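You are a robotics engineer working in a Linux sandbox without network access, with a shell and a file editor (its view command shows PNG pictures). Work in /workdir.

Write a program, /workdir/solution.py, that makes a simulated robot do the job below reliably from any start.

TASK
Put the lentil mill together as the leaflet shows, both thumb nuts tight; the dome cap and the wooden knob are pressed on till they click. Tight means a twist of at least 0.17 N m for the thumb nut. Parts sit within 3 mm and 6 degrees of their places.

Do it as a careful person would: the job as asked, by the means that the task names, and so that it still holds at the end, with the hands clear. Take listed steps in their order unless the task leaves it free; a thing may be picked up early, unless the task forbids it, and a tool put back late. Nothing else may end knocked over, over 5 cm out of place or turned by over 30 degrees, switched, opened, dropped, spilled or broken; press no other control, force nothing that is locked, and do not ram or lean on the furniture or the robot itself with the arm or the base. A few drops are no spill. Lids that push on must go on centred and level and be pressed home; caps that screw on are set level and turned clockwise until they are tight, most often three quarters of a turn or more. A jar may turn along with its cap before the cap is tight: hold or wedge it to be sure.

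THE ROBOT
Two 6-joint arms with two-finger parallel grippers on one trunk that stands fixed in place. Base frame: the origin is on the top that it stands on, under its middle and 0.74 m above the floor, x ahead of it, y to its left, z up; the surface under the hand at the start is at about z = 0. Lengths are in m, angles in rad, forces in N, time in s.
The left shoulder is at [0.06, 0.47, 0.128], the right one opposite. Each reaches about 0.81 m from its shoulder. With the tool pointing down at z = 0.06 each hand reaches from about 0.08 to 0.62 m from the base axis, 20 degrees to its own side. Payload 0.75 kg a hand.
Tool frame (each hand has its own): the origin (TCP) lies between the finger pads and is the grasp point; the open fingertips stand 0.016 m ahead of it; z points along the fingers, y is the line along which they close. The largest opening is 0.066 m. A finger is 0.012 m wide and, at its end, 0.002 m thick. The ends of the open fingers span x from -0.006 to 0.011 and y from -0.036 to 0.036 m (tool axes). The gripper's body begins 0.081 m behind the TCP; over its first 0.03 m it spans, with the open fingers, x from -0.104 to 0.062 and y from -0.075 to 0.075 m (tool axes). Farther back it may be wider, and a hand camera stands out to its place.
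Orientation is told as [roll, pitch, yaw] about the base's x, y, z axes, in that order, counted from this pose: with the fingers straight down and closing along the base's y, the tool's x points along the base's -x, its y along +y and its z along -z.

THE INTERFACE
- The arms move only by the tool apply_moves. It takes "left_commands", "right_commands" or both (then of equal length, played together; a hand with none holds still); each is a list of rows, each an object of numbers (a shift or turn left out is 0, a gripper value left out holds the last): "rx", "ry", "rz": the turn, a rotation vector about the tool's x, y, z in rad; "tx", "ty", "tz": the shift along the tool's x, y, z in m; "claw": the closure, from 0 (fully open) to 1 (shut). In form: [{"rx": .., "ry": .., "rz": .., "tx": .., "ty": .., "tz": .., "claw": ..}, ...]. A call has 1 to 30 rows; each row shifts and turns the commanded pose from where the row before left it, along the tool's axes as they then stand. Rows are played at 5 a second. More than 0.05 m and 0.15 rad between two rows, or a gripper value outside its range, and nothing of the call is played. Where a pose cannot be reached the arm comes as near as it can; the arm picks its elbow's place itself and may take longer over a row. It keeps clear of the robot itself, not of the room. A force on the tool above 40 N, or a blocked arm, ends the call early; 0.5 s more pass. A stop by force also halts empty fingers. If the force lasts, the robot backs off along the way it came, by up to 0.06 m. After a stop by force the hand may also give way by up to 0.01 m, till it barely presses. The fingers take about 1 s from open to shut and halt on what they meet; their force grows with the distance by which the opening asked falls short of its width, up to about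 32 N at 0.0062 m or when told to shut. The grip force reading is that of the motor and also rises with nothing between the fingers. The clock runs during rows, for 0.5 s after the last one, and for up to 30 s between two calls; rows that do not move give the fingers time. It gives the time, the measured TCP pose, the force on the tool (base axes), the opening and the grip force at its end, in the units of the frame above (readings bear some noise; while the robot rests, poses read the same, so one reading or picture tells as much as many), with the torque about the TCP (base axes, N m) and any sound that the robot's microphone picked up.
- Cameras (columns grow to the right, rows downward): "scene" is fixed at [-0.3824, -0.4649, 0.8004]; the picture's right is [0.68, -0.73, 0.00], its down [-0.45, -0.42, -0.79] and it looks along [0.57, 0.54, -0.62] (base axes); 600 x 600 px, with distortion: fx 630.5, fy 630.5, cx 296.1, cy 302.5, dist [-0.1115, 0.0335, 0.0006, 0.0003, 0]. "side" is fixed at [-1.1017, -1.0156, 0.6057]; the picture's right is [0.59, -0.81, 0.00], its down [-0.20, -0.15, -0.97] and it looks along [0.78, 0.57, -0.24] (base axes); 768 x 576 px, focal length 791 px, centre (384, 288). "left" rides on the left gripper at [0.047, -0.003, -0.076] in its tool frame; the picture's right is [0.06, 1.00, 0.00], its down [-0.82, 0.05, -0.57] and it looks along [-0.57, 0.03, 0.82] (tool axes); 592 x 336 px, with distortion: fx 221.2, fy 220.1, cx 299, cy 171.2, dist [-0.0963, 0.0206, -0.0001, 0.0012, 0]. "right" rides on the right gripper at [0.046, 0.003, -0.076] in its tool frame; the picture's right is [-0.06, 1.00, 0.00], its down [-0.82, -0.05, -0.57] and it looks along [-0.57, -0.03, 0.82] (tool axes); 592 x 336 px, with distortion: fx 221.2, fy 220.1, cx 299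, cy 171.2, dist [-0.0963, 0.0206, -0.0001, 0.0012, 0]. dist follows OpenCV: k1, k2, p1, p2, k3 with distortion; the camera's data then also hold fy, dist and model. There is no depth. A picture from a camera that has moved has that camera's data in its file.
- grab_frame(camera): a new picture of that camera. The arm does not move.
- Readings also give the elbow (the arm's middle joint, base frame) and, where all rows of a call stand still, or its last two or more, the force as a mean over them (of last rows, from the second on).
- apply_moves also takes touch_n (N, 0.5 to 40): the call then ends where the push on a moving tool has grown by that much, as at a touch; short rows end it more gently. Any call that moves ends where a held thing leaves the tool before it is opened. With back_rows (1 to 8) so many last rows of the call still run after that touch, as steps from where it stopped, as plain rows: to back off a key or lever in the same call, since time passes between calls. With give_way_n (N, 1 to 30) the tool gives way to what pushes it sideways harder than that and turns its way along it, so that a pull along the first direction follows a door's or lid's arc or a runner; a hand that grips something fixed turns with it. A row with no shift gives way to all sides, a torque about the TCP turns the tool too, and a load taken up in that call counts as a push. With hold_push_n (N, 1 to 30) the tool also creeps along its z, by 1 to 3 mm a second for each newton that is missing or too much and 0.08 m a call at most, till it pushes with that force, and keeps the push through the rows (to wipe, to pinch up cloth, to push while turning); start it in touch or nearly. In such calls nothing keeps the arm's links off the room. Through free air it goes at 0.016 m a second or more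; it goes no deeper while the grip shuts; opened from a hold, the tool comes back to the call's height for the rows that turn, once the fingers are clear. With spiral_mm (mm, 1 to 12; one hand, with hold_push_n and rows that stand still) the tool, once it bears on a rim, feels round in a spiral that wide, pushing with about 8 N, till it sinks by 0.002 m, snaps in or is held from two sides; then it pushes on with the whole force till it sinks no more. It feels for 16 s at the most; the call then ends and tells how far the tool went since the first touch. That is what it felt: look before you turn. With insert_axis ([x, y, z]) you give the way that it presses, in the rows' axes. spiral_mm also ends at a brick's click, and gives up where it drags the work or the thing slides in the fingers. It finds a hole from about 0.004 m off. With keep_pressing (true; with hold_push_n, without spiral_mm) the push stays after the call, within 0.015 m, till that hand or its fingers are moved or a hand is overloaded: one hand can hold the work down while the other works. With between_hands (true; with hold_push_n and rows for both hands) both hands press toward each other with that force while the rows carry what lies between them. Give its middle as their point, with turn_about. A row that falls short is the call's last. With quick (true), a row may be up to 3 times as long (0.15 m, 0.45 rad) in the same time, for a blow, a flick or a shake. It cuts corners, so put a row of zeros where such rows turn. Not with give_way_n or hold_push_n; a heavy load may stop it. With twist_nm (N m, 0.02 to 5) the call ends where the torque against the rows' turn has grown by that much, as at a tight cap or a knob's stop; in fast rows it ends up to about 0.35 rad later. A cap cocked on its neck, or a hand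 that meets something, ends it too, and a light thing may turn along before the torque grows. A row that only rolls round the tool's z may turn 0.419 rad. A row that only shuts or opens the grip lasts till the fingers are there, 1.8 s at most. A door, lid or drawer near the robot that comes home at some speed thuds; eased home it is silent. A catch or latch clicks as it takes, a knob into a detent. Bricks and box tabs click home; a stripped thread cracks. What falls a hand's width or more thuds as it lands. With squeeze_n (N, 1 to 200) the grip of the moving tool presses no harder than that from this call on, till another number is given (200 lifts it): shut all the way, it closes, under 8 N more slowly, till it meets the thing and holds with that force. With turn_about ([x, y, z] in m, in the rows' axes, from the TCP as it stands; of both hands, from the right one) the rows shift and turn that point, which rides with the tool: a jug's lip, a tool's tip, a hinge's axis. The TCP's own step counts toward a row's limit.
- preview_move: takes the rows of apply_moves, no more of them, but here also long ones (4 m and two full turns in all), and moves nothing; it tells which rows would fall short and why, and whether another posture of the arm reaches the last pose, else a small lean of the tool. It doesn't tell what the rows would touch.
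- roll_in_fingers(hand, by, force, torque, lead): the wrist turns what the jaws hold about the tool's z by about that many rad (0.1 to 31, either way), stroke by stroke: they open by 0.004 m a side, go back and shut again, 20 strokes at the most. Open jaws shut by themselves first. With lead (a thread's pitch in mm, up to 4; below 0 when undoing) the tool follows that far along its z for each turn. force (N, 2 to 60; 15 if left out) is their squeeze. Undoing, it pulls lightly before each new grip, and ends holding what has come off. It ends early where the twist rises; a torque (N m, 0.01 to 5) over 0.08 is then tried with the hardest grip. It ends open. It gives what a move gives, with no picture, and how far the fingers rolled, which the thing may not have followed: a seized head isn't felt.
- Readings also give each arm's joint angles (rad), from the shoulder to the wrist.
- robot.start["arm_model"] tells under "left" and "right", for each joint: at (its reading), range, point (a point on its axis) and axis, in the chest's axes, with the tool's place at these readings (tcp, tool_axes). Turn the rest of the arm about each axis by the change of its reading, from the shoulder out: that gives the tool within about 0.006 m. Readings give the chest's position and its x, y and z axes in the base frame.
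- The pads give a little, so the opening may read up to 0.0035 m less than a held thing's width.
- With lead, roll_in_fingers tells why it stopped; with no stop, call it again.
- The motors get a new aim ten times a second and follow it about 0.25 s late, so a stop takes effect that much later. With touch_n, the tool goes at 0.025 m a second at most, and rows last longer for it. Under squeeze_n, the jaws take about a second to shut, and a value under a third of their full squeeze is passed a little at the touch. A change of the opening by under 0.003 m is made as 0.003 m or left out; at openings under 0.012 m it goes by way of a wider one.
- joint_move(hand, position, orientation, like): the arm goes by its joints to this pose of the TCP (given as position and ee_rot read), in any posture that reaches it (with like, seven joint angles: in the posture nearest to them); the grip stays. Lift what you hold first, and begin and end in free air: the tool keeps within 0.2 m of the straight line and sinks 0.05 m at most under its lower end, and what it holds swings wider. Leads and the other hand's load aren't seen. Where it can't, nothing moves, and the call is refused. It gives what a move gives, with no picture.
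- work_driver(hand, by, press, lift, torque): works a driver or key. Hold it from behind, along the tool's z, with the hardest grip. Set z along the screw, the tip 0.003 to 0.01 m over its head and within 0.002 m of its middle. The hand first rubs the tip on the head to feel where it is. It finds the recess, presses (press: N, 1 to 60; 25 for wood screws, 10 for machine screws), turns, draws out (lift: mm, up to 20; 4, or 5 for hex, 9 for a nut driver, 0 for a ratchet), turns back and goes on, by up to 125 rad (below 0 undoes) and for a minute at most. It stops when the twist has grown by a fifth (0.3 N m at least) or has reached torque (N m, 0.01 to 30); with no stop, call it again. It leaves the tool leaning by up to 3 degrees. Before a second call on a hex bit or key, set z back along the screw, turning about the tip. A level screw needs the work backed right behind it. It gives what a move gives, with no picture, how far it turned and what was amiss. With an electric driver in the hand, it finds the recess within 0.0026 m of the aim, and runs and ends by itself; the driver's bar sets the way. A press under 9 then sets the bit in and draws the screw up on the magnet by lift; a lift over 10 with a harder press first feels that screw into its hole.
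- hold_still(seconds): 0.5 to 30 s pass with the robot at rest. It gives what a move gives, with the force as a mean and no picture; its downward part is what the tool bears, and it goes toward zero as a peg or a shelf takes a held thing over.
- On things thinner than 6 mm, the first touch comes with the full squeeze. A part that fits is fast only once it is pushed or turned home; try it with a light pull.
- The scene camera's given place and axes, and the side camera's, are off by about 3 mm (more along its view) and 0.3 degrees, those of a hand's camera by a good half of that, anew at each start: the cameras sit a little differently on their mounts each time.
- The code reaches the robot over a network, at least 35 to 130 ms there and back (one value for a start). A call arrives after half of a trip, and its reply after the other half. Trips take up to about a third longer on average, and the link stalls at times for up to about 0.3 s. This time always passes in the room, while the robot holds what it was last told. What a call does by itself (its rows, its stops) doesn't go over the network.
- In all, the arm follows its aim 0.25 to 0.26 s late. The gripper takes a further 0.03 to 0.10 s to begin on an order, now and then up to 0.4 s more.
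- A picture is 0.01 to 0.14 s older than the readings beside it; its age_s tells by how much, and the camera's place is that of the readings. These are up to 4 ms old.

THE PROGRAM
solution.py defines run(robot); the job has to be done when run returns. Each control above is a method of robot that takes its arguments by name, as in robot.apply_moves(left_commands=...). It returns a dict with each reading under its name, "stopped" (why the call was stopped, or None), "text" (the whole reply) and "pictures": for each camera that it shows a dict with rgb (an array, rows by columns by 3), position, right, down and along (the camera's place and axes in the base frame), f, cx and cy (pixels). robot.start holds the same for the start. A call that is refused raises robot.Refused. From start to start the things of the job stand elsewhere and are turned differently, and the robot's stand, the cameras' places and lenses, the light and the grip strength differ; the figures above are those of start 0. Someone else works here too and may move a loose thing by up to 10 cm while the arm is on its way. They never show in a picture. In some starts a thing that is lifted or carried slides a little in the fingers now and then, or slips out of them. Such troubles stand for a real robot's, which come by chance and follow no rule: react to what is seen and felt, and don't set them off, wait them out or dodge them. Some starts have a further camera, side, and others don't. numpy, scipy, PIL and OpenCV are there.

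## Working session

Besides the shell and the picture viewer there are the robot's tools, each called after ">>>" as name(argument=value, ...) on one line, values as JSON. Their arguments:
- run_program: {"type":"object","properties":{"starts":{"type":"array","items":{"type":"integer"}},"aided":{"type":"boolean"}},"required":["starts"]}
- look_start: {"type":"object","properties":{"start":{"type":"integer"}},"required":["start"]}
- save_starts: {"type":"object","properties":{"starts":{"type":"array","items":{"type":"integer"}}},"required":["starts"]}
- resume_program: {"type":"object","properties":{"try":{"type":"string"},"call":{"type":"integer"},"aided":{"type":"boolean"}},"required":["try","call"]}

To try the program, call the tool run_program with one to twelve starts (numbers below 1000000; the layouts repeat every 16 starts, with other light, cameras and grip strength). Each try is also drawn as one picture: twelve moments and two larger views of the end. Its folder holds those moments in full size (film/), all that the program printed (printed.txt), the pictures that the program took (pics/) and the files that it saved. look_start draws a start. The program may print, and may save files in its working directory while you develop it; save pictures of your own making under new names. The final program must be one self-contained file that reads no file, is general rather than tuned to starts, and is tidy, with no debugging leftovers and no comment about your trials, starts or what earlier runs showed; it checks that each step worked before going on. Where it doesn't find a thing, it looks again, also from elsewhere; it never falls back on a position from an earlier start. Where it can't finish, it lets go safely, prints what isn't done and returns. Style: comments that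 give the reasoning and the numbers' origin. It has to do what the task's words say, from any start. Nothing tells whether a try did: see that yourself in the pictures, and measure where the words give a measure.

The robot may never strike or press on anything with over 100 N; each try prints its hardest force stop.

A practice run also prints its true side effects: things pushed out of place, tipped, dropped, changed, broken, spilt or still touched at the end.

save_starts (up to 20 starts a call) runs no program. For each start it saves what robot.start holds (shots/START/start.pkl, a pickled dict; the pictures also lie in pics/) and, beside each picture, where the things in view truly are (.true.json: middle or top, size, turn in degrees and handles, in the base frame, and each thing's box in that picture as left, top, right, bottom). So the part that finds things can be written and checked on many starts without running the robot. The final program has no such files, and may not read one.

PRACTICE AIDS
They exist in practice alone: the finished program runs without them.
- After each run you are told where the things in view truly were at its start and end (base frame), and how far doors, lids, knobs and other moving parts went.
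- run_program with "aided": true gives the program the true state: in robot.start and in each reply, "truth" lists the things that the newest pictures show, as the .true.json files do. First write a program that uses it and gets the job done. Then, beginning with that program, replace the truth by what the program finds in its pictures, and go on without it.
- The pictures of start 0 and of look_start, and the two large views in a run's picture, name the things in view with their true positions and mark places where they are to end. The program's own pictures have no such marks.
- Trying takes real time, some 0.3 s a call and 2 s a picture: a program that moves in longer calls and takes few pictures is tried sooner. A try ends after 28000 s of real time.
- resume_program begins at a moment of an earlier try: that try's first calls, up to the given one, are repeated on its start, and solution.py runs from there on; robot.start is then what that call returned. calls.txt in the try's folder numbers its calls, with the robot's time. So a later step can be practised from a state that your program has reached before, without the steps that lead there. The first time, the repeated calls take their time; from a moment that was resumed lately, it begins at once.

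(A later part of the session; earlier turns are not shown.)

```bash
cd /workdir && cat src/b_models.py && cat ed.py && cat tail_drop.py
```

```text
# ----------------------------------------------------------------------------
# The mill and its parts, in mm as measured in close pictures. Each frame has z
# up from the thing's foot. The mill's x runs from the drawer's side to the
# back, its y along the two studs.
# ----------------------------------------------------------------------------

PLINTH = 8.0           # also the floor of the drawer's opening
DECK = 66.0            # top of the wooden body
FRONT = -52.0
STUD_Y = 70.0
POST_TOP = DECK + 20   # the hopper's ears lie here
STUD_TOP = DECK + 34.8
BEARING = DECK - 10    # the spindle's shoulder stands here
BLOCK_TOP = 17.0       # and here in its wooden block
CRANK_LENGTH = 64.0


def mill_model():
    shapes = [
        Block((FRONT, -85, PLINTH), (-FRONT, 85, DECK), skip=('-z',), bore=20),
        Block((-61.5, -97.3, 0), (61.5, 97.3, PLINTH), skip=('+z',), pitch=6),
        Lathe([(41.9, DECK), (17.8, DECK), (17.8, DECK - 20)], rims=[0, 1], pitch=2.5),
        Lathe([(33, DECK), (33, DECK + 8), (26, DECK + 8), (26, DECK)], rims=[1, 2], slot=5, pitch=2.5),
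        Lathe([(9, BEARING), (5.3, BEARING)]),
        Wire([(FRONT - 0.3, y, DECK + z) for y, z in ((22.2, -16.4), (22.2, -3.9), (-22.2, -3.9), (-22.2, -16.4))],
             pitch=2.5),
        Wire([(FRONT, y, z) for y, z in ((31, PLINTH), (31, 41.8), (-31, 41.8), (-31, PLINTH))], False, 2.5)]
    for side in (-1, 1):
        shapes.append(Lathe([(10.8, DECK), (8.8, DECK + 4), (8.9, POST_TOP + 0.2), (3, POST_TOP + 0.2), (3, STUD_TOP),
                             (0, STUD_TOP)], rims=[0, 2, 4], place=frame((0, side * STUD_Y * MM, 0))))
        shapes += [Wire([(end * 32.6, side * 5, DECK + 8), (end * 25.6, side * 5, DECK + 8)], False)
                   for end in (-1, 1)]
    return Model(*shapes)


def drawer_model():
    """Origin behind the front plate; x runs toward the back."""
    return Model(
        Block((0, -28.1, 0), (87.2, -23.9, 31.8), skip=('+y', '-x', '+x')),
        Block((0, 23.9, 0), (87.2, 28.1, 31.8), skip=('-y', '-x', '+x')),
        Block((83, -28.1, 0), (87.2, 28.1, 31.8), skip=('-x',)),
        Wire([(3.8, -23.9, 31.8), (83, -23.9, 31.8), (83, 23.9, 31.8), (3.8, 23.9, 31.8)], pitch=3),
        Block((-5.6, -32.7, 0), (0, 32.7, 37.7)),
        Lathe([(4.5, 5.6), (4.5, 15.1), (8.4, 15.1), (8.4, 22.5), (0, 22.5)], rims=[2, 3],
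              place=frame((0, 0, 19 * MM), turn((0, -np.pi / 2, 0)))))


def spindle_model():
    """Origin under its shoulder."""
    return Model(
        Lathe([(0, -12), (5, -12), (5, 0), (8, 0), (8, 10), (0, 10)], rims=[1, 3, 4], pitch=1),
        Block((-5, -5, 10), (5, 5, 25.9), 1),
        Lathe([(5, 25.9), (5, 76.3), (0, 76.3)], rims=[1]),
        Block((-3.5, -3.5, 76.3), (3.5, 3.5, 86.7), 1),
        Lathe([(2.3, 88.2), (2.3, 95.5), (1.8, 96), (0, 96)], rims=[0, 2], pitch=0.8))


def hopper_model():
    """The ears lie along x, the hub's two spokes along y."""
    ears = (-STUD_Y, STUD_Y)
    return Model(
        Lathe([(22.5, 3.5), (22.2, 12), (36.1, 36), (33.9, 36), (19.5, 12), (18.9, 3.5), (18.9, 0)],
              rims=[0, 2, 3, 5], pitch=2),
        Plate((*ears, 8.9), [(-STUD_Y, 12.1), (0, 27), (STUD_Y, 12.1)], 0, 3.5, 2, bore=19.4),
        Lathe([(9.6, 26.2), (9.6, 36), (5.4, 36), (5.4, 26.2)], rims=[0, 1, 2]),
        *[Lathe([(3.35, 3.5), (3.35, 0)], rims=[0], place=frame((x * MM, 0, 0))) for x in ears],
        *[Block((-2.5, y, 31), (2.5, y + 20.4, 34.5), 2, skip=('-y', '+y')) for y in (-30, 9.6)])


def ring_model():
    """The lugs lie along x."""
    return Model(Lathe([(23.9, 0), (23.9, 19.9), (18.9, 19.9), (15.7, 0), (23.9, 0)], rims=range(4)),
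                 Block((23.9, -4, 0), (31, 4, 6.8), 1.2, skip=('-x',)),
                 Block((-31, -4, 0), (-23.9, 4, 6.8), 1.2, skip=('+x',)))


def crank_model():
    """Origin in the square hole; x runs toward the pin."""
    return Model(Plate((0, CRANK_LENGTH, 5.5), [(0, 10.5), (CRANK_LENGTH, 8.9)], 6, 11.5),
                 Lathe([(0, 0), (10.5, 0), (10.5, 11.4)], rims=[1]),
                 Wire(square(3.72, 0), pitch=1), Wire(square(3.72, 11.5), pitch=1),
                 Lathe([(3.4, 0), (3.4, 11.5), (3.4, 24), (2.3, 25), (0, 25)], rims=[0, 1, 3], pitch=1,
                       place=frame((CRANK_LENGTH * MM, 0, 0))))


def dome(height):
    return Lathe([(3, 0), (8.6, 0), (8.5, 8.6), (8, 10.4), (6.8, 12.8), (3.8, 14.5), (0, 15)], rims=[0, 1], pitch=0.7,
                 place=frame(height * MM * UP))


def knob_body(x, z):
    return Lathe([(4.3, 0), (8.2, 0), (10.2, 6.4), (13.1, 14.7), (13.4, 21.6), (12, 23.7), (8, 29.2), (0, 29.2)],
                 rims=[0, 1, 6], pitch=1, place=frame((x * MM, 0, z * MM)))


MILL = mill_model()
MILL_BOX = Block((-58, -92, 0), (58, 92, DECK + 8))
LEAFLET_SIZE = (154, 211, 261)   # a board that leans back; its upper corner from the middle of its lower edge
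LEAFLET = Model(Wire(np.array(LEAFLET_SIZE) * [(0, -1, 0), (0, 1, 0), (1, 1, 1), (1, -1, 1)], pitch=6))
BLOCK = Model(Lathe([(27, -BLOCK_TOP), (27, 0), (0, 0)], rims=[0, 1], pitch=2))


# Leans of the hand about its closing axis, in the order tried: upright is best, leaning reaches farther.
LEANS = (0.0, -0.1, 0.1, -0.2, 0.2, -0.35, 0.35, -0.5, 0.5, -0.65, -0.8)


class Hold:
    """A way to hold a part: the pads close on point, across width, with the fingertips no lower than floor.

    spins lists the hand's headings in the part's frame, where only some will do; across is the strain
    of a heading along the part's y. The point lies ahead of the wrist's axis, along the tool's x, by as
    much as the middle of the pads does.
    """

    def __init__(self, point, width, floor, spins=np.arange(24) * np.pi / 12, leans=LEANS, ahead=2.0, across=0.0):
        self.point, self.spins, self.leans, self.across = np.array(point) * MM, spins, leans, across
        self.width, self.floor, self.ahead = width * MM, floor * MM, ahead * MM
        self.jaws = min(FULL_OPENING, self.width + 0.018)   # the opening with which the hand comes down
        self.snug = copy(self)   # the same, for where there is little room
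        self.snug.jaws, self.snug.snug = min(FULL_OPENING, self.width + 0.01), self.snug

    def fits(self, opening):
        """Whether shut fingers that read opening have the part between them; the pads give by up to 3.5 mm."""
        return max(0.001, self.width - 0.005) < opening < self.width + 0.003


class Kind:
    """A sort of part. The first of its holds is for fitting it; the others will do for moving it about.

    fold is the order of its symmetry about z (0: round). After a fall it may also come to rest
    tilted about its y by one of tilts, or about its x by one of rolls (degrees).
    """

    def __init__(self, name, model, fold, *holds, tilts=(), rolls=()):
        self.name, self.model, self.fold = name, model, fold
        self.holds, self.hold = holds, holds[0]
        self.cloud = model.cloud()
        self.rests = [self.resting(turn(np.radians(t)))
                      for t in [(0, 0, 0)] + [(0, t, 0) for t in tilts] + [(t, 0, 0) for t in rolls]]

    def resting(self, R):
        """The pose with axes R in which it lies on the table, in the middle of its footprint."""
        cloud = self.cloud @ R.T
        return frame(-cloud.min(0) - np.ptp(cloud, axis=0) * (0.5, 0.5, 0), R)

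    def foot(self, place):
        return apply(place, self.cloud)[:, 2].min()

    def top(self, place):
        return apply(place, self.cloud)[:, 2].max()

    def grounded(self, place, like):
        """place, put back on what the part rests on at like."""
        place = upright(place) if stands(like) else place
        return lifted(place, self.foot(like) - self.foot(place))

    def turns(self, step=np.pi / 12):
        """The turns about z that leave it looking the same."""
        return np.arange(0, 2 * np.pi - 1e-6, 2 * np.pi / self.fold if self.fold else step)


ALONG, ACROSS = (0, np.pi), (np.pi / 2, -np.pi / 2)
# Only with the hand headed like the drawer does its camera show the mill's opening. Leaning
# forward, the fingers would meet the mill; leaning far back, the drawer's front plate.
DRAWER = Kind('flour drawer', drawer_model(), 1, Hold((19, 0, 20), 56.2, 10, (0,), (0, -0.1, -0.2)),
              *[Hold((x, 0, 20), 56.2, 10, ALONG) for x in (42, 72)], Hold((85.1, 0, 25), 4.2, 16, ACROSS),
              *[Hold((42, y, 25), 4.2, 16, ALONG) for y in (-26, 26)])
DRAWER_KNOB = Hold((-19, 0, 18.5), 16.8, 0)
# All that shows of the drawer once it is in, as seen from over its knob: edges that are rounded seem to lie lower.
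DRAWER_FRONT = Model(Block((-6.3, -32.7, 0.5), (0, 32.7, 35.4), 1.2),
                     Lathe([(4.5, 6.3), (4.5, 15.1), (8.4, 15.1), (8.4, 20.3), (2.5, 23.5), (0, 23.5)], rims=[2, 4],
                           pitch=1.2, place=frame((0, 0, 18.3 * MM), turn((0, -np.pi / 2, 0)))))
SPINDLE = Kind('spindle', spindle_model(), 4, Hold((0, 0, 58), 10, 40), tilts=[92.5])
CONE = Kind('cone burr', Model(Lathe([(0, 0), (14, 0), (14, 10), (10.2, 20), (0, 20)], rims=[1, 3]),
                               Wire(square(5.2, 0), pitch=1), Wire(square(5.2, 20), pitch=1)),
            4, Hold((0, 0, 8), 28.3, 2.5), tilts=[90, 111, 180])
# On the ring the fingertips stay clear of its seat's rim. Its lugs have 1 mm of play, best judged from along them.
RING = Kind('ring burr', ring_model(), 2, Hold((0, 0, 15), 47.8, 11.5, across=0.4), rolls=[90, 180])
HOPPER = Kind('hopper', hopper_model(), 2, Hold((0, 0, 30), 19.2, 24, ACROSS), Hold((0, 0, 30), 19.2, 24))
# A nut is turned about the wrist's axis: the hand is upright, and the nut on that axis or nearly.
NUT = Kind('thumb nut', Model(Lathe([(3.6, 0), (6.8, 0), (6.8, 5), (11.7, 5), (11.7, 15), (3.1, 15), (3.6, 0)],
                                    rims=range(6), pitch=1)),
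           0, Hold((0, 0, 15), 23.7, 7, leans=(0,), ahead=1.0), Hold((0, 0, 13), 23.7, 5), tilts=[45, 90, 180])
NUT_ON_STUD = Hold((0, 0, 15), 23.7, 8, ahead=0.0)
COLLAR = Kind('spacer collar', Model(Lathe([(10.55, 0), (10.55, 9.8), (5.15, 9.8), (5.15, 0), (10.55, 0)],
                                           rims=[0, 1, 2], pitch=1)), 0, Hold((0, 0, 7), 21, 2), tilts=[90])
CRANK = Kind('mill crank', crank_model(), 1, Hold((25, 0, 8), 11, 2.5, ALONG), Hold((45, 0, 8), 11, 2.5, ALONG),
             Hold((0, 0, 8), 21, 2.5), Hold((CRANK_LENGTH, 0, 20), 6.8, 13.5), tilts=[190], rolls=[90, -90])
CAP = Kind('dome cap', Model(dome(0)), 0, Hold((0, 0, 6), 17, 2), tilts=[90, 180])
KNOB = Kind('wooden knob', Model(knob_body(0, 0)), 0, Hold((0, 0, 18), 26.6, 11), tilts=[71, 88, 127, 180])
KNOB_HEIGHT = 0.0292
RING_BODY, RING_LUGS = Model(RING.model.shapes[0]), Model(*RING.model.shapes[1:])
SPINDLE_IN_BLOCK = Model(*SPINDLE.model.shapes, *BLOCK.shapes)
CAPPED_CRANK = Model(*CRANK.model.shapes, dome(11.7))
KNOBBED_CRANK = Model(*CAPPED_CRANK.shapes, knob_body(CRANK_LENGTH, 13))
CRANK_SAG = frame(R=turn((0, 0.05, 0)))   # the play on its square lets the crank hang by 3 degrees
PIN_TOP = np.array([CRANK_LENGTH, 0, 25]) * MM


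def seat(x, y, z, yaw=0.0):
    return frame(np.array([x, y, z]) * MM, yaw=yaw)


# The leaflet's steps, with each part's place in the mill's frame. The crank points at the right-hand stud.
STEPS = [(DRAWER, seat(FRONT, 0, PLINTH)),
         (SPINDLE, seat(0, 0, BEARING)),
         (CONE, seat(0, 0, DECK)),
         (RING, seat(0, 0, DECK)),
         (HOPPER, seat(0, 0, POST_TOP, np.pi / 2)),
         (NUT, seat(0, STUD_Y, POST_TOP + 3.5)),
         (NUT, seat(0, -STUD_Y, POST_TOP + 3.5)),
         (COLLAR, seat(0, 0, POST_TOP + 36)),
         (CRANK, seat(0, 0, BEARING + 76.7, -np.pi / 2)),
         (CAP, seat(0, 0, BEARING + 88)),
         (KNOB, seat(0, -CRANK_LENGTH - 1.2, BEARING + 85.2, -np.pi / 2))]

# For each part: how high over its seat it must arrive to clear what it goes onto, and the heights
# over its seat at which it meets a close fit (mm).
WAYS_IN = {SPINDLE: (32, (12,)),
           CONE: (86, (78, 66.3, 16)),
           RING: (86, (8,)),
           HOPPER: (66, (31.8, 20.1, 14.8)),
           NUT: (11.3, (11.3,)),
           COLLAR: (30, (22, 10.3)),
           CRANK: (19.7, (11.7,)),
           CAP: (8, (8,)),
           KNOB: (13.3, (13.3,))}

def sub(f,a,b,n=1):
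    f='/workdir/'+(f if '/' in f or f.startswith('dev') else 'src/'+f);s=open(f).read();assert s.count(a)==n,(f,a,s.count(a));open(f,'w').write(s.replace(a,b))
def between(f,a,b,new):
    "replace from a up to (not including) b; b=None: to the end"
    f='/workdir/'+(f if '/' in f or f.startswith('dev') else 'src/'+f);s=open(f).read();assert s.count(a)==1,(f,a,s.count(a));i=s.index(a);j=len(s) if b is None else s.index(b,i+1)
    open(f,'w').write(s[:i]+new+s[j:])
def truth_of(job,arm,part,near):
    shot=arm.look();c=[x for x in shot.truth or [] if x['name']==part.kind.name]
    if not c: return None
    t=min(c,key=lambda x:np.linalg.norm(np.array(x['centre'])-near));return [round(v*1e3) for v in t['centre']],t['tilt']
def drive(job,part,done,limit):
    troubled=False
    for n in range(1,limit):
        if not troubled and done(): return n
        log_round(job,part,n,troubled)
        try:
            if troubled: job.take_stock()
            troubled=False
            if not done(): job.advance(part)
        except (Trouble,job.robot.Refused) as t:
            log('TROUBLE',str(t)[:200],[f'{f.name}:{f.lineno}' for f in traceback.extract_tb(t.__traceback__)][1:]);troubled=True
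            if isinstance(t,NotFound): return 0
    return 0
def run(robot):
    rng=np.random.default_rng(int(robot.start['pictures']['scene']['rgb'].sum())+SALT)
    job=Job(Counted(robot));job.prepare();job.search(job.first_shots);job.first_shots=()
    job.hemmed_in=lambda p:False;job.in_lane=lambda p:False
    kinds=[TESTED[i] for i in rng.permutation(len(TESTED))][:COUNT]
    for kind in kinds:
      part=job.part(kind)
      try:
        for _ in range(4):
            if job.those('missing'): job.search(())
            ups=[turn((0,0,t))[0] for t in 2*half_turn(4)]
            if kind is CRANK: ups=[ups[0],ups[2]] if rng.uniform()<0.3 else [ups[1],ups[3]]
            plan=Planner(job,part).to_table(part.place,ups,job.spots(part)[:8])
            if plan is NO_PLAN: plan=Planner(job,part).shift()
            try:
                if plan is not NO_PLAN and job.take(part,plan): break
            except Trouble as t: log('setup',t);job.take_stock()
        arm=plan.arm
        if not arm or arm.held is not part: log('RESULT',kind.name,'no setup');continue
        tool=lifted(plan.place,rng.uniform(0.04,0.08))@plan.grip
        sign=np.sign(tool[2,0]) or 1
        for extra in(rng.uniform(0,0.45),0.0):
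            t2=tool@frame(R=turn((0,sign*extra,0)))
            if job.strain(arm,t2,0.06,job.clutter(),0.0)<3: break
        job.travel(arm,t2);arm.fingers(min(0.066,plan.hold.width+0.025));arm.fingers(min(0.066,plan.hold.width+0.025))
        part.place=arm.pose@arm.grip;arm.held=None;part.lose();log('TEST',kind.name,part.place[:3,3]*1e3);t0=arm.reply['time']
        job.rise_clear(arm)
        n=drive(job,part,lambda:part.state=='held',16)
        log('RESULT',kind.name,'rounds',n,'time',max(a.reply['time'] for a in job.arms)-t0,n and truth_of(job,job.left,part,job.left.pose[:3,3]))
        if n: job.put_aside(job.left);part.tumbled=False;part.state='loose'
        else: job.take_stock();job.parts.remove(part) if kind is not SPINDLE else setattr(part,'state','gone')
      except (Trouble,robot.Refused) as t:
        log('RESULT',kind.name,'ERROR',str(t)[:100])
        if 'cap' in str(t) and 'DEV' in str(t): break
        job.take_stock()
    job.withdraw()
TESTED=[SPINDLE,CONE,RING,NUT,COLLAR,CRANK,CAP,KNOB];COUNT=5;SALT=0
```

```bash
cd /workdir && cat src/c_vision.py | sed -n 1,285p
```

```text
# ----------------------------------------------------------------------------
# Pictures, and fitting a model's edges to them
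# ----------------------------------------------------------------------------

# Two convex hulls (blade, knuckle) that cover a finger as its camera sees it:
# mm in the tool's frame, y counted outward from the finger's inner face.
FINGER_HULLS = ([(8, -0.5, 17), (-4, 0.5, 13.6), (-26.6, 6.9, -59.7), (14.5, 3, -55), (18, 32, -44), (-14, 35, -58)],
                [(24, 8, -44), (25.4, 32, -45), (-2, 51, -51), (8, 34, -72), (-15, 10, -66)])


def edge_directions(image, free, scale=1.0):
    """Edge strength (0 to 1) times the cosine and sine of twice the edge normal's angle.

    scale is the picture's pixels per pixel of image.
    """
    gx, gy = (cv2.Sobel(image, cv2.CV_32F, *d, scale=0.125) for d in ((1, 0), (0, 1)))
    xx, yy, xy = (gx * gx).sum(2), (gy * gy).sum(2), (gx * gy).sum(2)
    floor = (scale * (2.5 + 0.045 * np.linalg.norm(image, axis=2))) ** 2
    field = np.dstack([xx - yy, 2 * xy]) * (free / (xx + yy + floor))[..., None]
    return cv2.GaussianBlur(field.astype(np.float32), (0, 0), 0.8)


def stencil_of(pixels, normals):
    """Edge points as a template for edge_directions, and the pixel of its corner."""
    nx, ny = normals.T
    cells = np.round(pixels).astype(int)
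    low, size = cells.min(0), np.ptp(cells, axis=0) + 1
    stencil = np.zeros((size[1], size[0], 2), np.float32)
    np.add.at(stencil, tuple((cells - low).T[::-1]), np.c_[nx * nx - ny * ny, 2 * nx * ny] / len(cells))
    return stencil, low


class Shot:
    """One picture. pose is the camera's believed pose in the base frame."""

    def __init__(self, picture):
        self.rgb = picture['rgb']
        self.image = cv2.GaussianBlur(self.rgb.astype(np.float32), (0, 0), 0.6)
        self.focal = np.array([picture['f'], picture.get('fy', picture['f'])], float)
        self.centre = np.array([picture['cx'], picture['cy']], float)
        self.dist = np.array(picture.get('dist', np.zeros(5)), float)
        u, _, v = np.linalg.svd(np.array([picture['right'], picture['down'], picture['along']], float).T)
        self.pose = frame(picture['position'], u @ v)
        self.free = np.ones(self.rgb.shape[:2], bool)
        self.field = self.tinted = None

    def project(self, points):
        """Pixels of points given in the camera's frame."""
        depth = np.maximum(points[..., 2], 0.01)
        x, y = points[..., 0] / depth, points[..., 1] / depth
        k1, k2, p1, p2 = self.dist[:4]
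        r2 = x * x + y * y
        k = 1 + np.minimum(r2, 4) * (k1 + k2 * np.minimum(r2, 4))
        return np.stack([x * k + 2 * p1 * x * y + p2 * (r2 + 2 * x * x),
                         y * k + 2 * p2 * x * y + p1 * (r2 + 2 * y * y)], -1) * self.focal + self.centre

    def shows(self, pixels, margin=3):
        height, width = self.free.shape
        u, v = pixels[..., 0], pixels[..., 1]
        inside = (u > margin) & (u < width - 1 - margin) & (v > margin) & (v < height - 1 - margin)
        return inside & self.free[np.clip(v + 0.5, 0, height - 1).astype(int),
                                  np.clip(u + 0.5, 0, width - 1).astype(int)]

    def mask_fingers(self, tool, opening):
        """Marks what the fingers cover; tool is the tool's pose in the camera's frame."""
        covered = np.zeros(self.free.shape, np.uint8)
        s = np.linspace(0, 1, 5)[:, None, None]
        for side in (-1, 1):
            for hull in FINGER_HULLS:
                corners = np.array(hull) * [MM, side * MM, MM] + [0, side * opening / 2, 0]
                i, j = np.triu_indices(len(corners), 1)
                pixels = self.project(apply(tool, (corners[i] * s + corners[j] * (1 - s)).reshape(-1, 3)))
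                cv2.fillConvexPoly(covered, cv2.convexHull(np.round(pixels).astype(np.int32)), 1)
        self.free = cv2.dilate(covered, np.ones((5, 5), np.uint8)) == 0

    def by_tint(self):
        """The shot in yellowness and brightness: a brass dome's outline is soft in the one, but sharp in the other."""
        if self.tinted is None:
            soft = cv2.GaussianBlur(self.image, (0, 0), 0.7)
            yellow = (soft[..., :2].mean(2) - soft[..., 2]) / (soft.mean(2) + 20)
            self.tinted = copy(self)
            self.tinted.image = np.dstack([250 * (yellow - np.median(yellow)), 0.7 * self.image.mean(2)])
            self.tinted.field = None
        return self.tinted

    def directions(self):
        if self.field is None:
            self.field = edge_directions(self.image, self.free)
        return self.field

    def sample(self, pixels):
        pixels = pixels.astype(np.float32)
        return cv2.remap(self.image, pixels[..., 0], pixels[..., 1], cv2.INTER_LINEAR,
                         borderMode=cv2.BORDER_REPLICATE)


class Outline:
    """The edge points of a model that a shot should show, with the model at pose in the camera's frame."""

    def __init__(self, shot, model, pose, others=()):
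        self.shot = shot
        eye = inverse(pose)[:3, 3]
        points, tangents = model.edges(eye)
        seen = apply(pose, points)
        pixels = shot.project(seen)
        along = shot.project(seen + tangents @ pose[:3, :3].T * 0.1 * MM) - pixels
        full = 0.1 * MM * shot.focal[0] / np.maximum(seen[:, 2], 0.01)
        keep = (seen[:, 2] > 0.02) & (np.linalg.norm(along, axis=1) > 0.2 * full)
        shown = shot.shows(pixels)
        self.share = shown[keep].sum() / max(1, keep.sum())   # of the model, in the picture and clear of the fingers
        keep &= shown
        keep[keep] = ~model.hides(points[keep], eye)
        for other, place in others:
            back = inverse(place)
            keep[keep] = ~other.hides(apply(back, seen[keep]), back[:3, 3])
        self.points, self.pixels = points[keep], pixels[keep]
        self.along = unit(along[keep])
        self.normals = self.along[:, ::-1] * [1, -1]

    def measure(self, reach):
        """Steps in brightness or colour across each edge point, within reach px: offsets and strengths."""
        s = np.arange(-reach - 1.0, reach + 1.01, 0.5)
        line = self.pixels[:, None] + s[:, None] * self.normals[:, None]
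        profile = sum(self.shot.sample(line + k * self.along[:, None]) for k in (-1.2, 0, 1.2)) / 3
        step = np.linalg.norm(profile[:, 2:] - profile[:, :-2], axis=2)
        a, b, c = step[:, :-2], step[:, 1:-1], step[:, 2:]
        peak = (b > a) & (b >= c) & self.shot.shows(line[:, 2:-2], 1)
        offsets = s[2:-2] + 0.25 * (a - c) / np.minimum(a - 2 * b + c, -1e-6) * peak
        # Grain and wood figure both grow with brightness, so a step counts relative to it.
        strength = b / (2.5 + 0.045 * np.linalg.norm(profile[:, 2:-2], axis=2)) * peak
        return offsets, strength

    def match(self, reach):
        """For each point the likeliest edge: its offset in px and a weight from 0 to 1."""
        offsets, strength = self.measure(reach)
        trust = strength ** 2 / (strength ** 2 + 1.0)
        best = (trust * np.exp(-1.0 * (offsets / reach) ** 2)).argmax(1)
        rows = np.arange(len(best))
        return offsets[rows, best], trust[rows, best]

    def slide(self, reach):
        """How well the points lie on like-directed edges, for every shift of up to reach px."""
        field = cv2.copyMakeBorder(self.shot.directions(), reach, reach, reach, reach, cv2.BORDER_CONSTANT)
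        stencil, (u, v) = stencil_of(self.pixels, self.normals)
        patch = field[v:v + stencil.shape[0] + 2 * reach, u:u + stencil.shape[1] + 2 * reach]
        return cv2.matchTemplate(patch, stencil, cv2.TM_CCORR)


def pose_rows(outline, pose):
    """How far each edge point moves across its edge (px) with nudge(pose, step)."""
    arms = outline.points @ pose[:3, :3].T
    seen = arms + pose[:3, 3]
    base = outline.shot.project(seen)
    shift = np.stack([((outline.shot.project(seen + 1e-5 * e) - base) * outline.normals).sum(1)
                      for e in np.eye(3)], 1) / 1e-5
    return np.hstack([shift, np.cross(arms, shift)])


def belief(shot, shift, spin, axes=None):
    """Prior information for a pose in the camera's frame, from its spread along the base's (or other) axes."""
    spread = np.r_[np.broadcast_to(shift, 3), np.broadcast_to(spin, 3)]
    B = np.kron(np.eye(2), shot.pose[:3, :3] if axes is None else axes)
    return B.T @ np.diag(spread ** -2.0) @ B


class Sight:
    """A model fitted to a shot, starting from pose (camera's frame) and drawn toward prior by info.

    score is the share of the expected edges that the picture bears out.
    """

    def __init__(self, shot, model, pose, info, prior=None, others=(), reaches=(4, 3, 2, 2)):
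        prior = pose if prior is None else prior
        self.shot, self.pose, self.info = shot, pose, np.zeros((6, 6))
        self.score, self.count, self.share = 0.0, 0, 0.0
        for reach in reaches:
            outline = Outline(shot, model, self.pose, others)
            if len(outline.points) < 12:
                self.score = 0.0
                return
            offsets, trust = outline.match(reach)
            J, step = pose_rows(outline, self.pose), np.zeros(6)
            # Edges scatter by 0.25 px, but neighbours err alike: each counts as good to 1 px only.
            for width in (reach, reach / 2, reach / 3):
                weight = trust / (1 + ((offsets - J @ step) / width) ** 2) ** 2
                self.info = J.T @ (J * weight[:, None])
                step = np.linalg.solve(self.info + info, J.T @ (weight * offsets) - info @ gap(self.pose, prior))
            self.pose = nudge(self.pose, step)
            left = offsets - J @ step
            self.score = float(np.mean(trust * np.exp(-(left / 0.7) ** 2)))
            self.count, self.share = len(left), outline.share

    @property
    def place(self):
        return self.shot.pose @ self.pose

    def evidence(self):
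        """The edges borne out beyond chance: this ranks poses that show more or less of the model."""
        return (self.score - 0.3) * self.count


WIDE = (8, 6, 4, 3, 2, 2)   # px; for a large thing whose size in the picture is unsure


def seek(shot, model, guesses, info, reach, others=(), tries=2, reaches=(4, 3, 2, 2), rank=lambda sight: sight.score):
    """Slides each guess (base frame) over the shot by up to reach px, fits the best few, and gives the best by rank."""
    found = []
    for guess in guesses:
        pose = inverse(shot.pose) @ guess
        outline = Outline(shot, model, pose, others)
        if len(outline.points) >= 12:
            scores = outline.slide(reach)
            row, column = np.unravel_index(scores.argmax(), scores.shape)
            found.append((scores[row, column], outline, pose, np.array([column, row]) - reach))
    sights = []
    for _, outline, pose, shift in sorted(found, key=lambda f: -f[0])[:tries]:
        J = pose_rows(outline, pose)
        step = np.linalg.solve(J.T @ J + info, J.T @ (outline.normals @ shift))
        sights.append(Sight(shot, model, nudge(pose, step), info, pose, others, reaches))
    return max(sights, key=rank, default=None)


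class TopView:
    """The table in a shot, drawn as from straight above, 1 mm to the pixel, for finding flat outlines."""

    LEVEL = 0.015   # the height that is drawn true

    def __init__(self, shot, area, blockers):
        """area is the lowest and highest (x, y) to draw; what the hull of each cloud in blockers covers is left out."""
        self.eye = shot.pose[:3, 3]
        self.corner = np.maximum(area[0], self.eye[:2] - 0.25)
        x, y = np.meshgrid(*[np.arange(low, max(low + 0.01, high), MM)
                             for low, high in zip(self.corner, np.minimum(area[1], self.eye[:2] + 0.25))])
        seen = apply(inverse(shot.pose), np.dstack([x, y, np.full(x.shape, self.LEVEL)]))
        pixels, scale = shot.project(seen), shot.focal[0] * MM / np.linalg.norm(seen, axis=2)
        free = (shot.shows(pixels) & (seen[..., 2] > 0.02)).astype(np.uint8)
        for cloud in blockers:
            grown = (self.eye[2] - self.LEVEL) / np.maximum(self.eye[2] - cloud[:, 2:], 0.02)
            shadow = (self.eye[:2] + (cloud[:, :2] - self.eye[:2]) * grown - self.corner) / MM
            cv2.fillConvexPoly(free, cv2.convexHull(np.round(shadow).astype(np.int32)), 0)
        free = cv2.erode(free, np.ones((7, 7)))
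        left, top, width, height = cv2.boundingRect(free)
        crop = np.s_[top:top + height + 1, left:left + width + 1]
        self.corner = self.corner + np.array([left, top]) * MM
        self.field = edge_directions(shot.sample(pixels[crop]), free[crop], scale[crop].clip(max=1.2))

    def peaks(self, points, tangents, yaws, count):
        """The count best (score, x, y, yaw) for a level outline, given in its part's frame but at its true height."""
        grown = (self.eye[2] - self.LEVEL) / (self.eye[2] - points[:, 2].mean())
        margin = int(np.hypot(*points.T[:2]).max() * grown / MM) + 2
        field = cv2.copyMakeBorder(self.field, margin, margin, margin, margin, cv2.BORDER_CONSTANT)
        height, width = self.field.shape[:2]
        best, heading = np.zeros((2, height, width), np.float32)
        for yaw in yaws:
            R = turn((0, 0, yaw))
            stencil, low = stencil_of((points @ R.T)[:, :2] * grown / MM, np.cross(tangents @ R.T, UP)[:, :2])
            u, v = low + margin
            scores = cv2.matchTemplate(field[v:v + height + len(stencil) - 1, u:u + width + stencil.shape[1] - 1],
                                       stencil, cv2.TM_CCORR)
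            heading[scores > best] = yaw
            best = np.maximum(best, scores)
        return self.best_of(best, heading, grown, margin, count)

    def leaning_peaks(self, points, tangents, count):
        """The same for a tall round thing, given by its edges as seen from its -x: it leans away from the camera."""
        height, width = self.field.shape[:2]
        foot = complex(*(self.eye[:2] - self.corner)) / MM
        cells = np.arange(width) + 1j * np.arange(height)[:, None] - foot
        bearing, scores = cells / (np.abs(cells) + 1e-9), np.zeros((height, width), np.float32)
        for (x, y, z), tangent in zip(points, tangents):
            at = foot + (cells + bearing * complex(x, y) / MM) * (self.eye[2] - self.LEVEL) / max(0.02, self.eye[2] - z)
            field = cv2.remap(self.field, np.dstack([at.real, at.imag]).astype(np.float32), None, cv2.INTER_LINEAR)
            along = (bearing * complex(tangent[0] + tangent[2], tangent[1])) ** 2
            scores -= (field[..., 0] * along.real + field[..., 1] * along.imag) / len(points)
        return self.best_of(scores, 0 * scores, 1.0, 12, count)

    def best_of(self, scores, heading, grown, apart, count):
        found = []
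        for _ in range(count):
            _, score, _, (u, v) = cv2.minMaxLoc(scores)
            at = self.eye[:2] + (self.corner + np.array([u, v]) * MM - self.eye[:2]) / grown
            found.append((score, *at, heading[v, u]))
            cv2.circle(scores, (u, v), apart, 0, -1)
        return found
```

```bash
cd /workdir && cat devlog.py && cat off.py && cat rs.py
```

```text
import pickle, time, traceback, base64, zlib
np.set_printoptions(suppress=True,precision=1,linewidth=250)
_LOG=open('dev.txt','w');TRUTH={}
def log(*a):
    print(*[(round(float(x),3) if isinstance(x,float) else x) for x in a],file=_LOG,flush=True)
def note_truth(reply):
    t=reply.get('truth')
    for x in t or []: TRUTH.setdefault(x['name'],[]).append(x)
    return t
_N=[0]
def keep(shot,tag,**kw):
    if not hasattr(shot,'number'):
        _N[0]+=1;shot.number=_N[0]
        d={k:getattr(shot,k,None) for k in('focal','centre','dist','pose','side','q','opening','tool','number','truth')};d.update(kw,tag=tag,png=cv2.imencode('.png',shot.rgb)[1])
        with open('shots.pkl','ab') as f: pickle.dump(d,f)
def log_sight(tag,part,sight,shot,extra=''):
    name=part.kind.name if part else ''
    keep(shot,tag)
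    with open('sights.pkl','ab') as f: pickle.dump((shot.number,tag,name,sight and sight.pose,sight and sight.score),f)
    t=[x for x in getattr(shot,'truth',None) or [] if x['name']==name]
    if t and sight: t=min(t,key=lambda x:np.linalg.norm(np.array(x['centre'])-(shot.tool[:3,3] if tag!='loose' else sight.place[:3,3])));t=f"T{[round(c*1000) for c in t['centre']]} {t['yaw']:.0f} {t['tilt']}"
    log(f'   #{shot.number}',tag,*((round(sight.score,2),sight.count) if sight else ('none',)),*([sight.place[:3,3]*1e3,round(np.degrees(yaw_of(sight.place)))] if sight and tag in('loose','held') else []),extra,t if t and tag in('loose','held') else '')
def log_move(arm,path,width):
    with open('moves.pkl','ab') as f: pickle.dump((arm.side,np.array(path),arm.q,arm.force,arm.opening,arm.held and arm.held.kind.name,arm.reply['time']),f)
    if arm.reply['stopped'] or 'out of reach' in arm.reply['text']: log('   !!',brief(arm))
def brief(arm):
    return ' | '.join(l for l in arm.reply['text'].split('\n') if not l.startswith(('left_','right_','chest','time','left joints','right joints')))[:500]
def sound(arm): return brief(arm)
def tell(arm):
    shot=arm.look();keep(shot,'tell');names=('flour drawer',) if arm.held and arm.held.kind is DRAWER else ('spindle','mill crank','dome cap','wooden knob')
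    return ' '.join(f"{t['name'].split()[-1][:2]}{[round(c*1000) for c in t['centre']]}{t['yaw']:.0f}/{t['tilt']}" for t in shot.truth or [] if t['name'] in names and t['centre'][2]>0.02).replace(', ',',')
class Counted:
    def __init__(s,r,n=0): s._r,s.n=r,n
    def __getattr__(s,k):
        f=getattr(s._r,k)
        if k in('start','Refused'): return f
        def g(**kw): s.n+=1;return f(**kw)
        return g
def checkpoint(job,tag,**kw):
    P=job.parts;d=dict(call=job.robot.n,tag=tag,kw=kw,start={k:v for k,v in job.start0.items() if k!='truth'},rig={k:getattr(job.rig,k) for k in('x','mill_guess','sights')},
      parts=[(p.seat,p.place,p.state,p.on_stud,p.tumbled) for p in P],job={k:getattr(job,k) for k in('leaflet','block')},
      arms=[dict({k:getattr(a,k) for k in('q','aim','aim_q','trim','grip','home','opening','force')},held=a.held and P.index(a.held),hold=0) for a in(job.left,job.right)])
    d['start']['pictures']={k:dict(v,rgb=0*v['rgb']) for k,v in d['start']['pictures'].items()}
    with open('states.pkl','ab') as f: pickle.dump(d,f)
    log('   CHECK',tag,job.robot.n)
def restore(robot,blob):
    d=pickle.loads(zlib.decompress(base64.b64decode(blob)));K={k.name:k for k,_ in STEPS}
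    class Rb: start=d['start']
    job=Job(Rb);job.start0=d['start'];job.robot=job.left.robot=job.right.robot=Counted(robot,d['call'])
    job.rig.__dict__.update(d['rig']);job.__dict__.update(d['job'])
    for p,x in zip(job.parts,d['parts']): p.seat,p.place,p.state,p.on_stud,p.tumbled=(*x,False)[:5]
    for a,x in zip((job.left,job.right),d['arms']):
        a.__dict__.update(x);a.held=None if x['held'] is None else job.parts[x['held']];a.hold=a.held and a.held.kind.holds[x['hold']]
    return job,d['kw']
KINDS={k.name:k for k,_ in STEPS}
def place_of(t):
    k=KINDS[t['name']];dy,dx={DRAWER:(90,-32),RING:(90,0),CRANK:(0,-31)}.get(k,(0,0))
    return frame([*t['centre'][:2],BLOCK_TOP*MM*(k is SPINDLE)],yaw=np.radians(t['yaw']+dy))@frame((dx*MM,0,0))
def log_rig(job):
    rig=job.rig
    pickle.dump(({k:getattr(rig,k) for k in('x','mill_guess','sights')},job.leaflet,{k:v for k,v in job.robot.start.items() if k!='truth'}),open('rig.pkl','wb'))
    log('rig',np.degrees(rig.x[:6]),np.degrees(rig.x[15:21]),rig.mill[:3,3]*1e3,job.leaflet is not None and job.leaflet[:2,3]*1e3)
def log_found(chosen,shots):
    log('found',len(shots),' '.join(f"{l.kind.name.split()[-1 if l.kind not in(CONE,RING) else 0]}({l.place[0,3]*1e3:.0f},{l.place[1,3]*1e3:.0f}){l.score:.2f}/{l.weight:.1f}{'' if stands(l.place) else '^%.0f'%np.degrees(np.arccos(l.place[2,2].clip(-1,1)))}" for l in chosen))
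def log_after(job,arm,part):
    if part.kind is not KNOB:
        shot=arm.look();s=job.sight_perched(shot,part);log_sight('after',part,s,shot,s and gap(s.place,job.rig.mill@part.seat)*1e3)
def log_round(job,part,n,troubled):
    if not hasattr(job,'start0'): job.start0=job.robot.start
    if max(a.reply['time'] for a in job.arms)>2400: raise Trouble('DEV time cap')
    if not troubled: checkpoint(job,part.kind.name+' '+part.state)
    log('STEP' if n==1 else 'ROUND',part.kind.name,part.state,n,max(a.reply['time'] for a in job.arms))
from lib2 import *
import zlib,base64,time
src=open('devlog.py').read();exec(src[src.index('def restore'):src.index('def log_rig')])
def Counted(r,n): return r
def job_at(run,call=None):
    D=loadall(f'runs/{run}/states.pkl');d=D[-1] if call is None else [x for x in D if x['call']==call][0]
    return restore(None,base64.b64encode(zlib.compress(pickle.dumps(d))))[0]
def why(job,arm,tool,opening,clutter,rise):
    q,above=arm.rough(tool),arm.rough(lifted(tool,rise))
    if q is None or above is None:
        o=arm.chain.outline(tool);return 'reach%s'%('' if o is None else np.round(o-job.rig.errors(arm.side)[:6],2))
    if min(job.off_wall(arm,q,tool),job.off_wall(arm,above,tool))<0: return 'wall'
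    c=clutter[clutter[:,2]>apply(tool,FINGER_TIP)[:,2].min()-1.2*MM]
    return 'gap %.1f'%(1e3*min(room(lifted(tool,rise*s),opening,c) for s in(0,.5,1)))
# rs.py run call lo hi : replay a search on logged shots and list the leads of the missing kind
from off import *
import lib2
lib2.keep=lambda *a,**k:None
def replay(run,call,lo,hi,show=True):
    job=job_at(run,call);S=list(shots_in(run,lo,hi,('tour',)).values());it=iter(S);kinds={p.kind for p in job.those('missing')};L=[]
    job.tour=lambda w,s:it;job.close_look=lambda t,n:next(it,None);lib2.log_found=lambda c,s:None
    choose=job.choose
    def spy(leads,parts,targets):
        c=choose(leads,parts,targets);L[:]=[leads,c];return c
    job.choose=spy;t0=time.time()
    try: job.search(())
    except Trouble as e: print(e)
    for k in kinds:
        T=[t for s in S for t in s.truth or [] if t['name']==k.name];print(k.name,'truth',T and (T[-1]['centre'],T[-1]['tilt']),'left',len(list(it)),'%.0fs'%(time.time()-t0))
        for l in sorted([l for l in L[0] if l.kind is k],key=lambda l:-l.evidence)[:8 if show else 0]:
            print('  *'[:2+(l in L[1])].ljust(3),(l.middle*1e3).round(),'^%.0f'%np.degrees(np.arccos(l.place[2,2].clip(-1,1))),'%.2f w%.1f e%.0f'%(l.score,l.weight,l.evidence),[(s.number,round(float(v[0]),1),round(v[1],2),v[2]) for s,v in l.votes.items() if s and v[0]>0.05][-5:])
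    return job,L
if __name__=='__main__': replay(sys.argv[1],*map(int,sys.argv[2:5]))
```

```bash
cd /workdir && export PYTHONPATH=/workdir:$PYTHONPATH OPENBLAS_NUM_THREADS=1 && cat > tmp/ar.py <<'E'
import glob,re,numpy as np
M=[];S=[]
for f in sorted(glob.glob('runs/02[789]*/dev.txt')):
    prev=''
    for l in open(f):
        if l.startswith('   arrive'):
            v=np.array([float(x) for x in re.findall(r'-?\d+\.?\d*',l)[:3]])
            M.append((np.abs(v).max(),f[5:17],v,prev.startswith('   arrive')))
        if l.startswith('   set down'): S.append([float(x) for x in re.findall(r'-?\d+\.?\d*',l)[:3]])
        prev=l
a=np.array([m[0] for m in M]);print(len(a),np.percentile(a,[50,90,99]))
for m in sorted(M,key=lambda m:-m[0])[:14]: print(m)
S=np.array(S);print(len(S),np.percentile(S[:,2],[0,5,50,95,100]))
E
python3 tmp/ar.py
```

```text
676 [1.3 2.4 7. ]
(np.float64(21.8), '029_start43/', array([  1.5, -11.1, -21.8]), True)
(np.float64(21.7), '029_start43/', array([  2.1, -13.2, -21.7]), False)
(np.float64(21.5), '029_start43/', array([  2.2, -12.9, -21.5]), True)
(np.float64(16.9), '029_start44/', array([ -7.2,   3.9, -16.9]), False)
(np.float64(13.1), '027_start59/', array([  0.3,   1.4, -13.1]), False)
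(np.float64(13.1), '027_start59/', array([  0.4,   2. , -13.1]), True)
(np.float64(13.0), '027_start59/', array([  0.2,   2.6, -13. ]), True)
(np.float64(5.0), '029_start44/', array([-3.4,  0.8, -5. ]), True)
(np.float64(4.3), '027_start61/', array([ 4. , -0.7,  4.3]), False)
(np.float64(4.2), '027_start58/', array([0.8, 4.2, 2.1]), False)
(np.float64(4.1), '028_start76/', array([ 0.2, -1. ,  4.1]), False)
(np.float64(4.0), '027_start57/', array([-0.4,  0.1,  4. ]), False)
(np.float64(4.0), '028_start69/', array([-0.5,  0.8,  4. ]), False)
(np.float64(4.0), '028_start74/', array([-0. , -3.8,  4. ]), False)
152 [-3.6  -1.9  -0.35  1.39  3.2 ]
```

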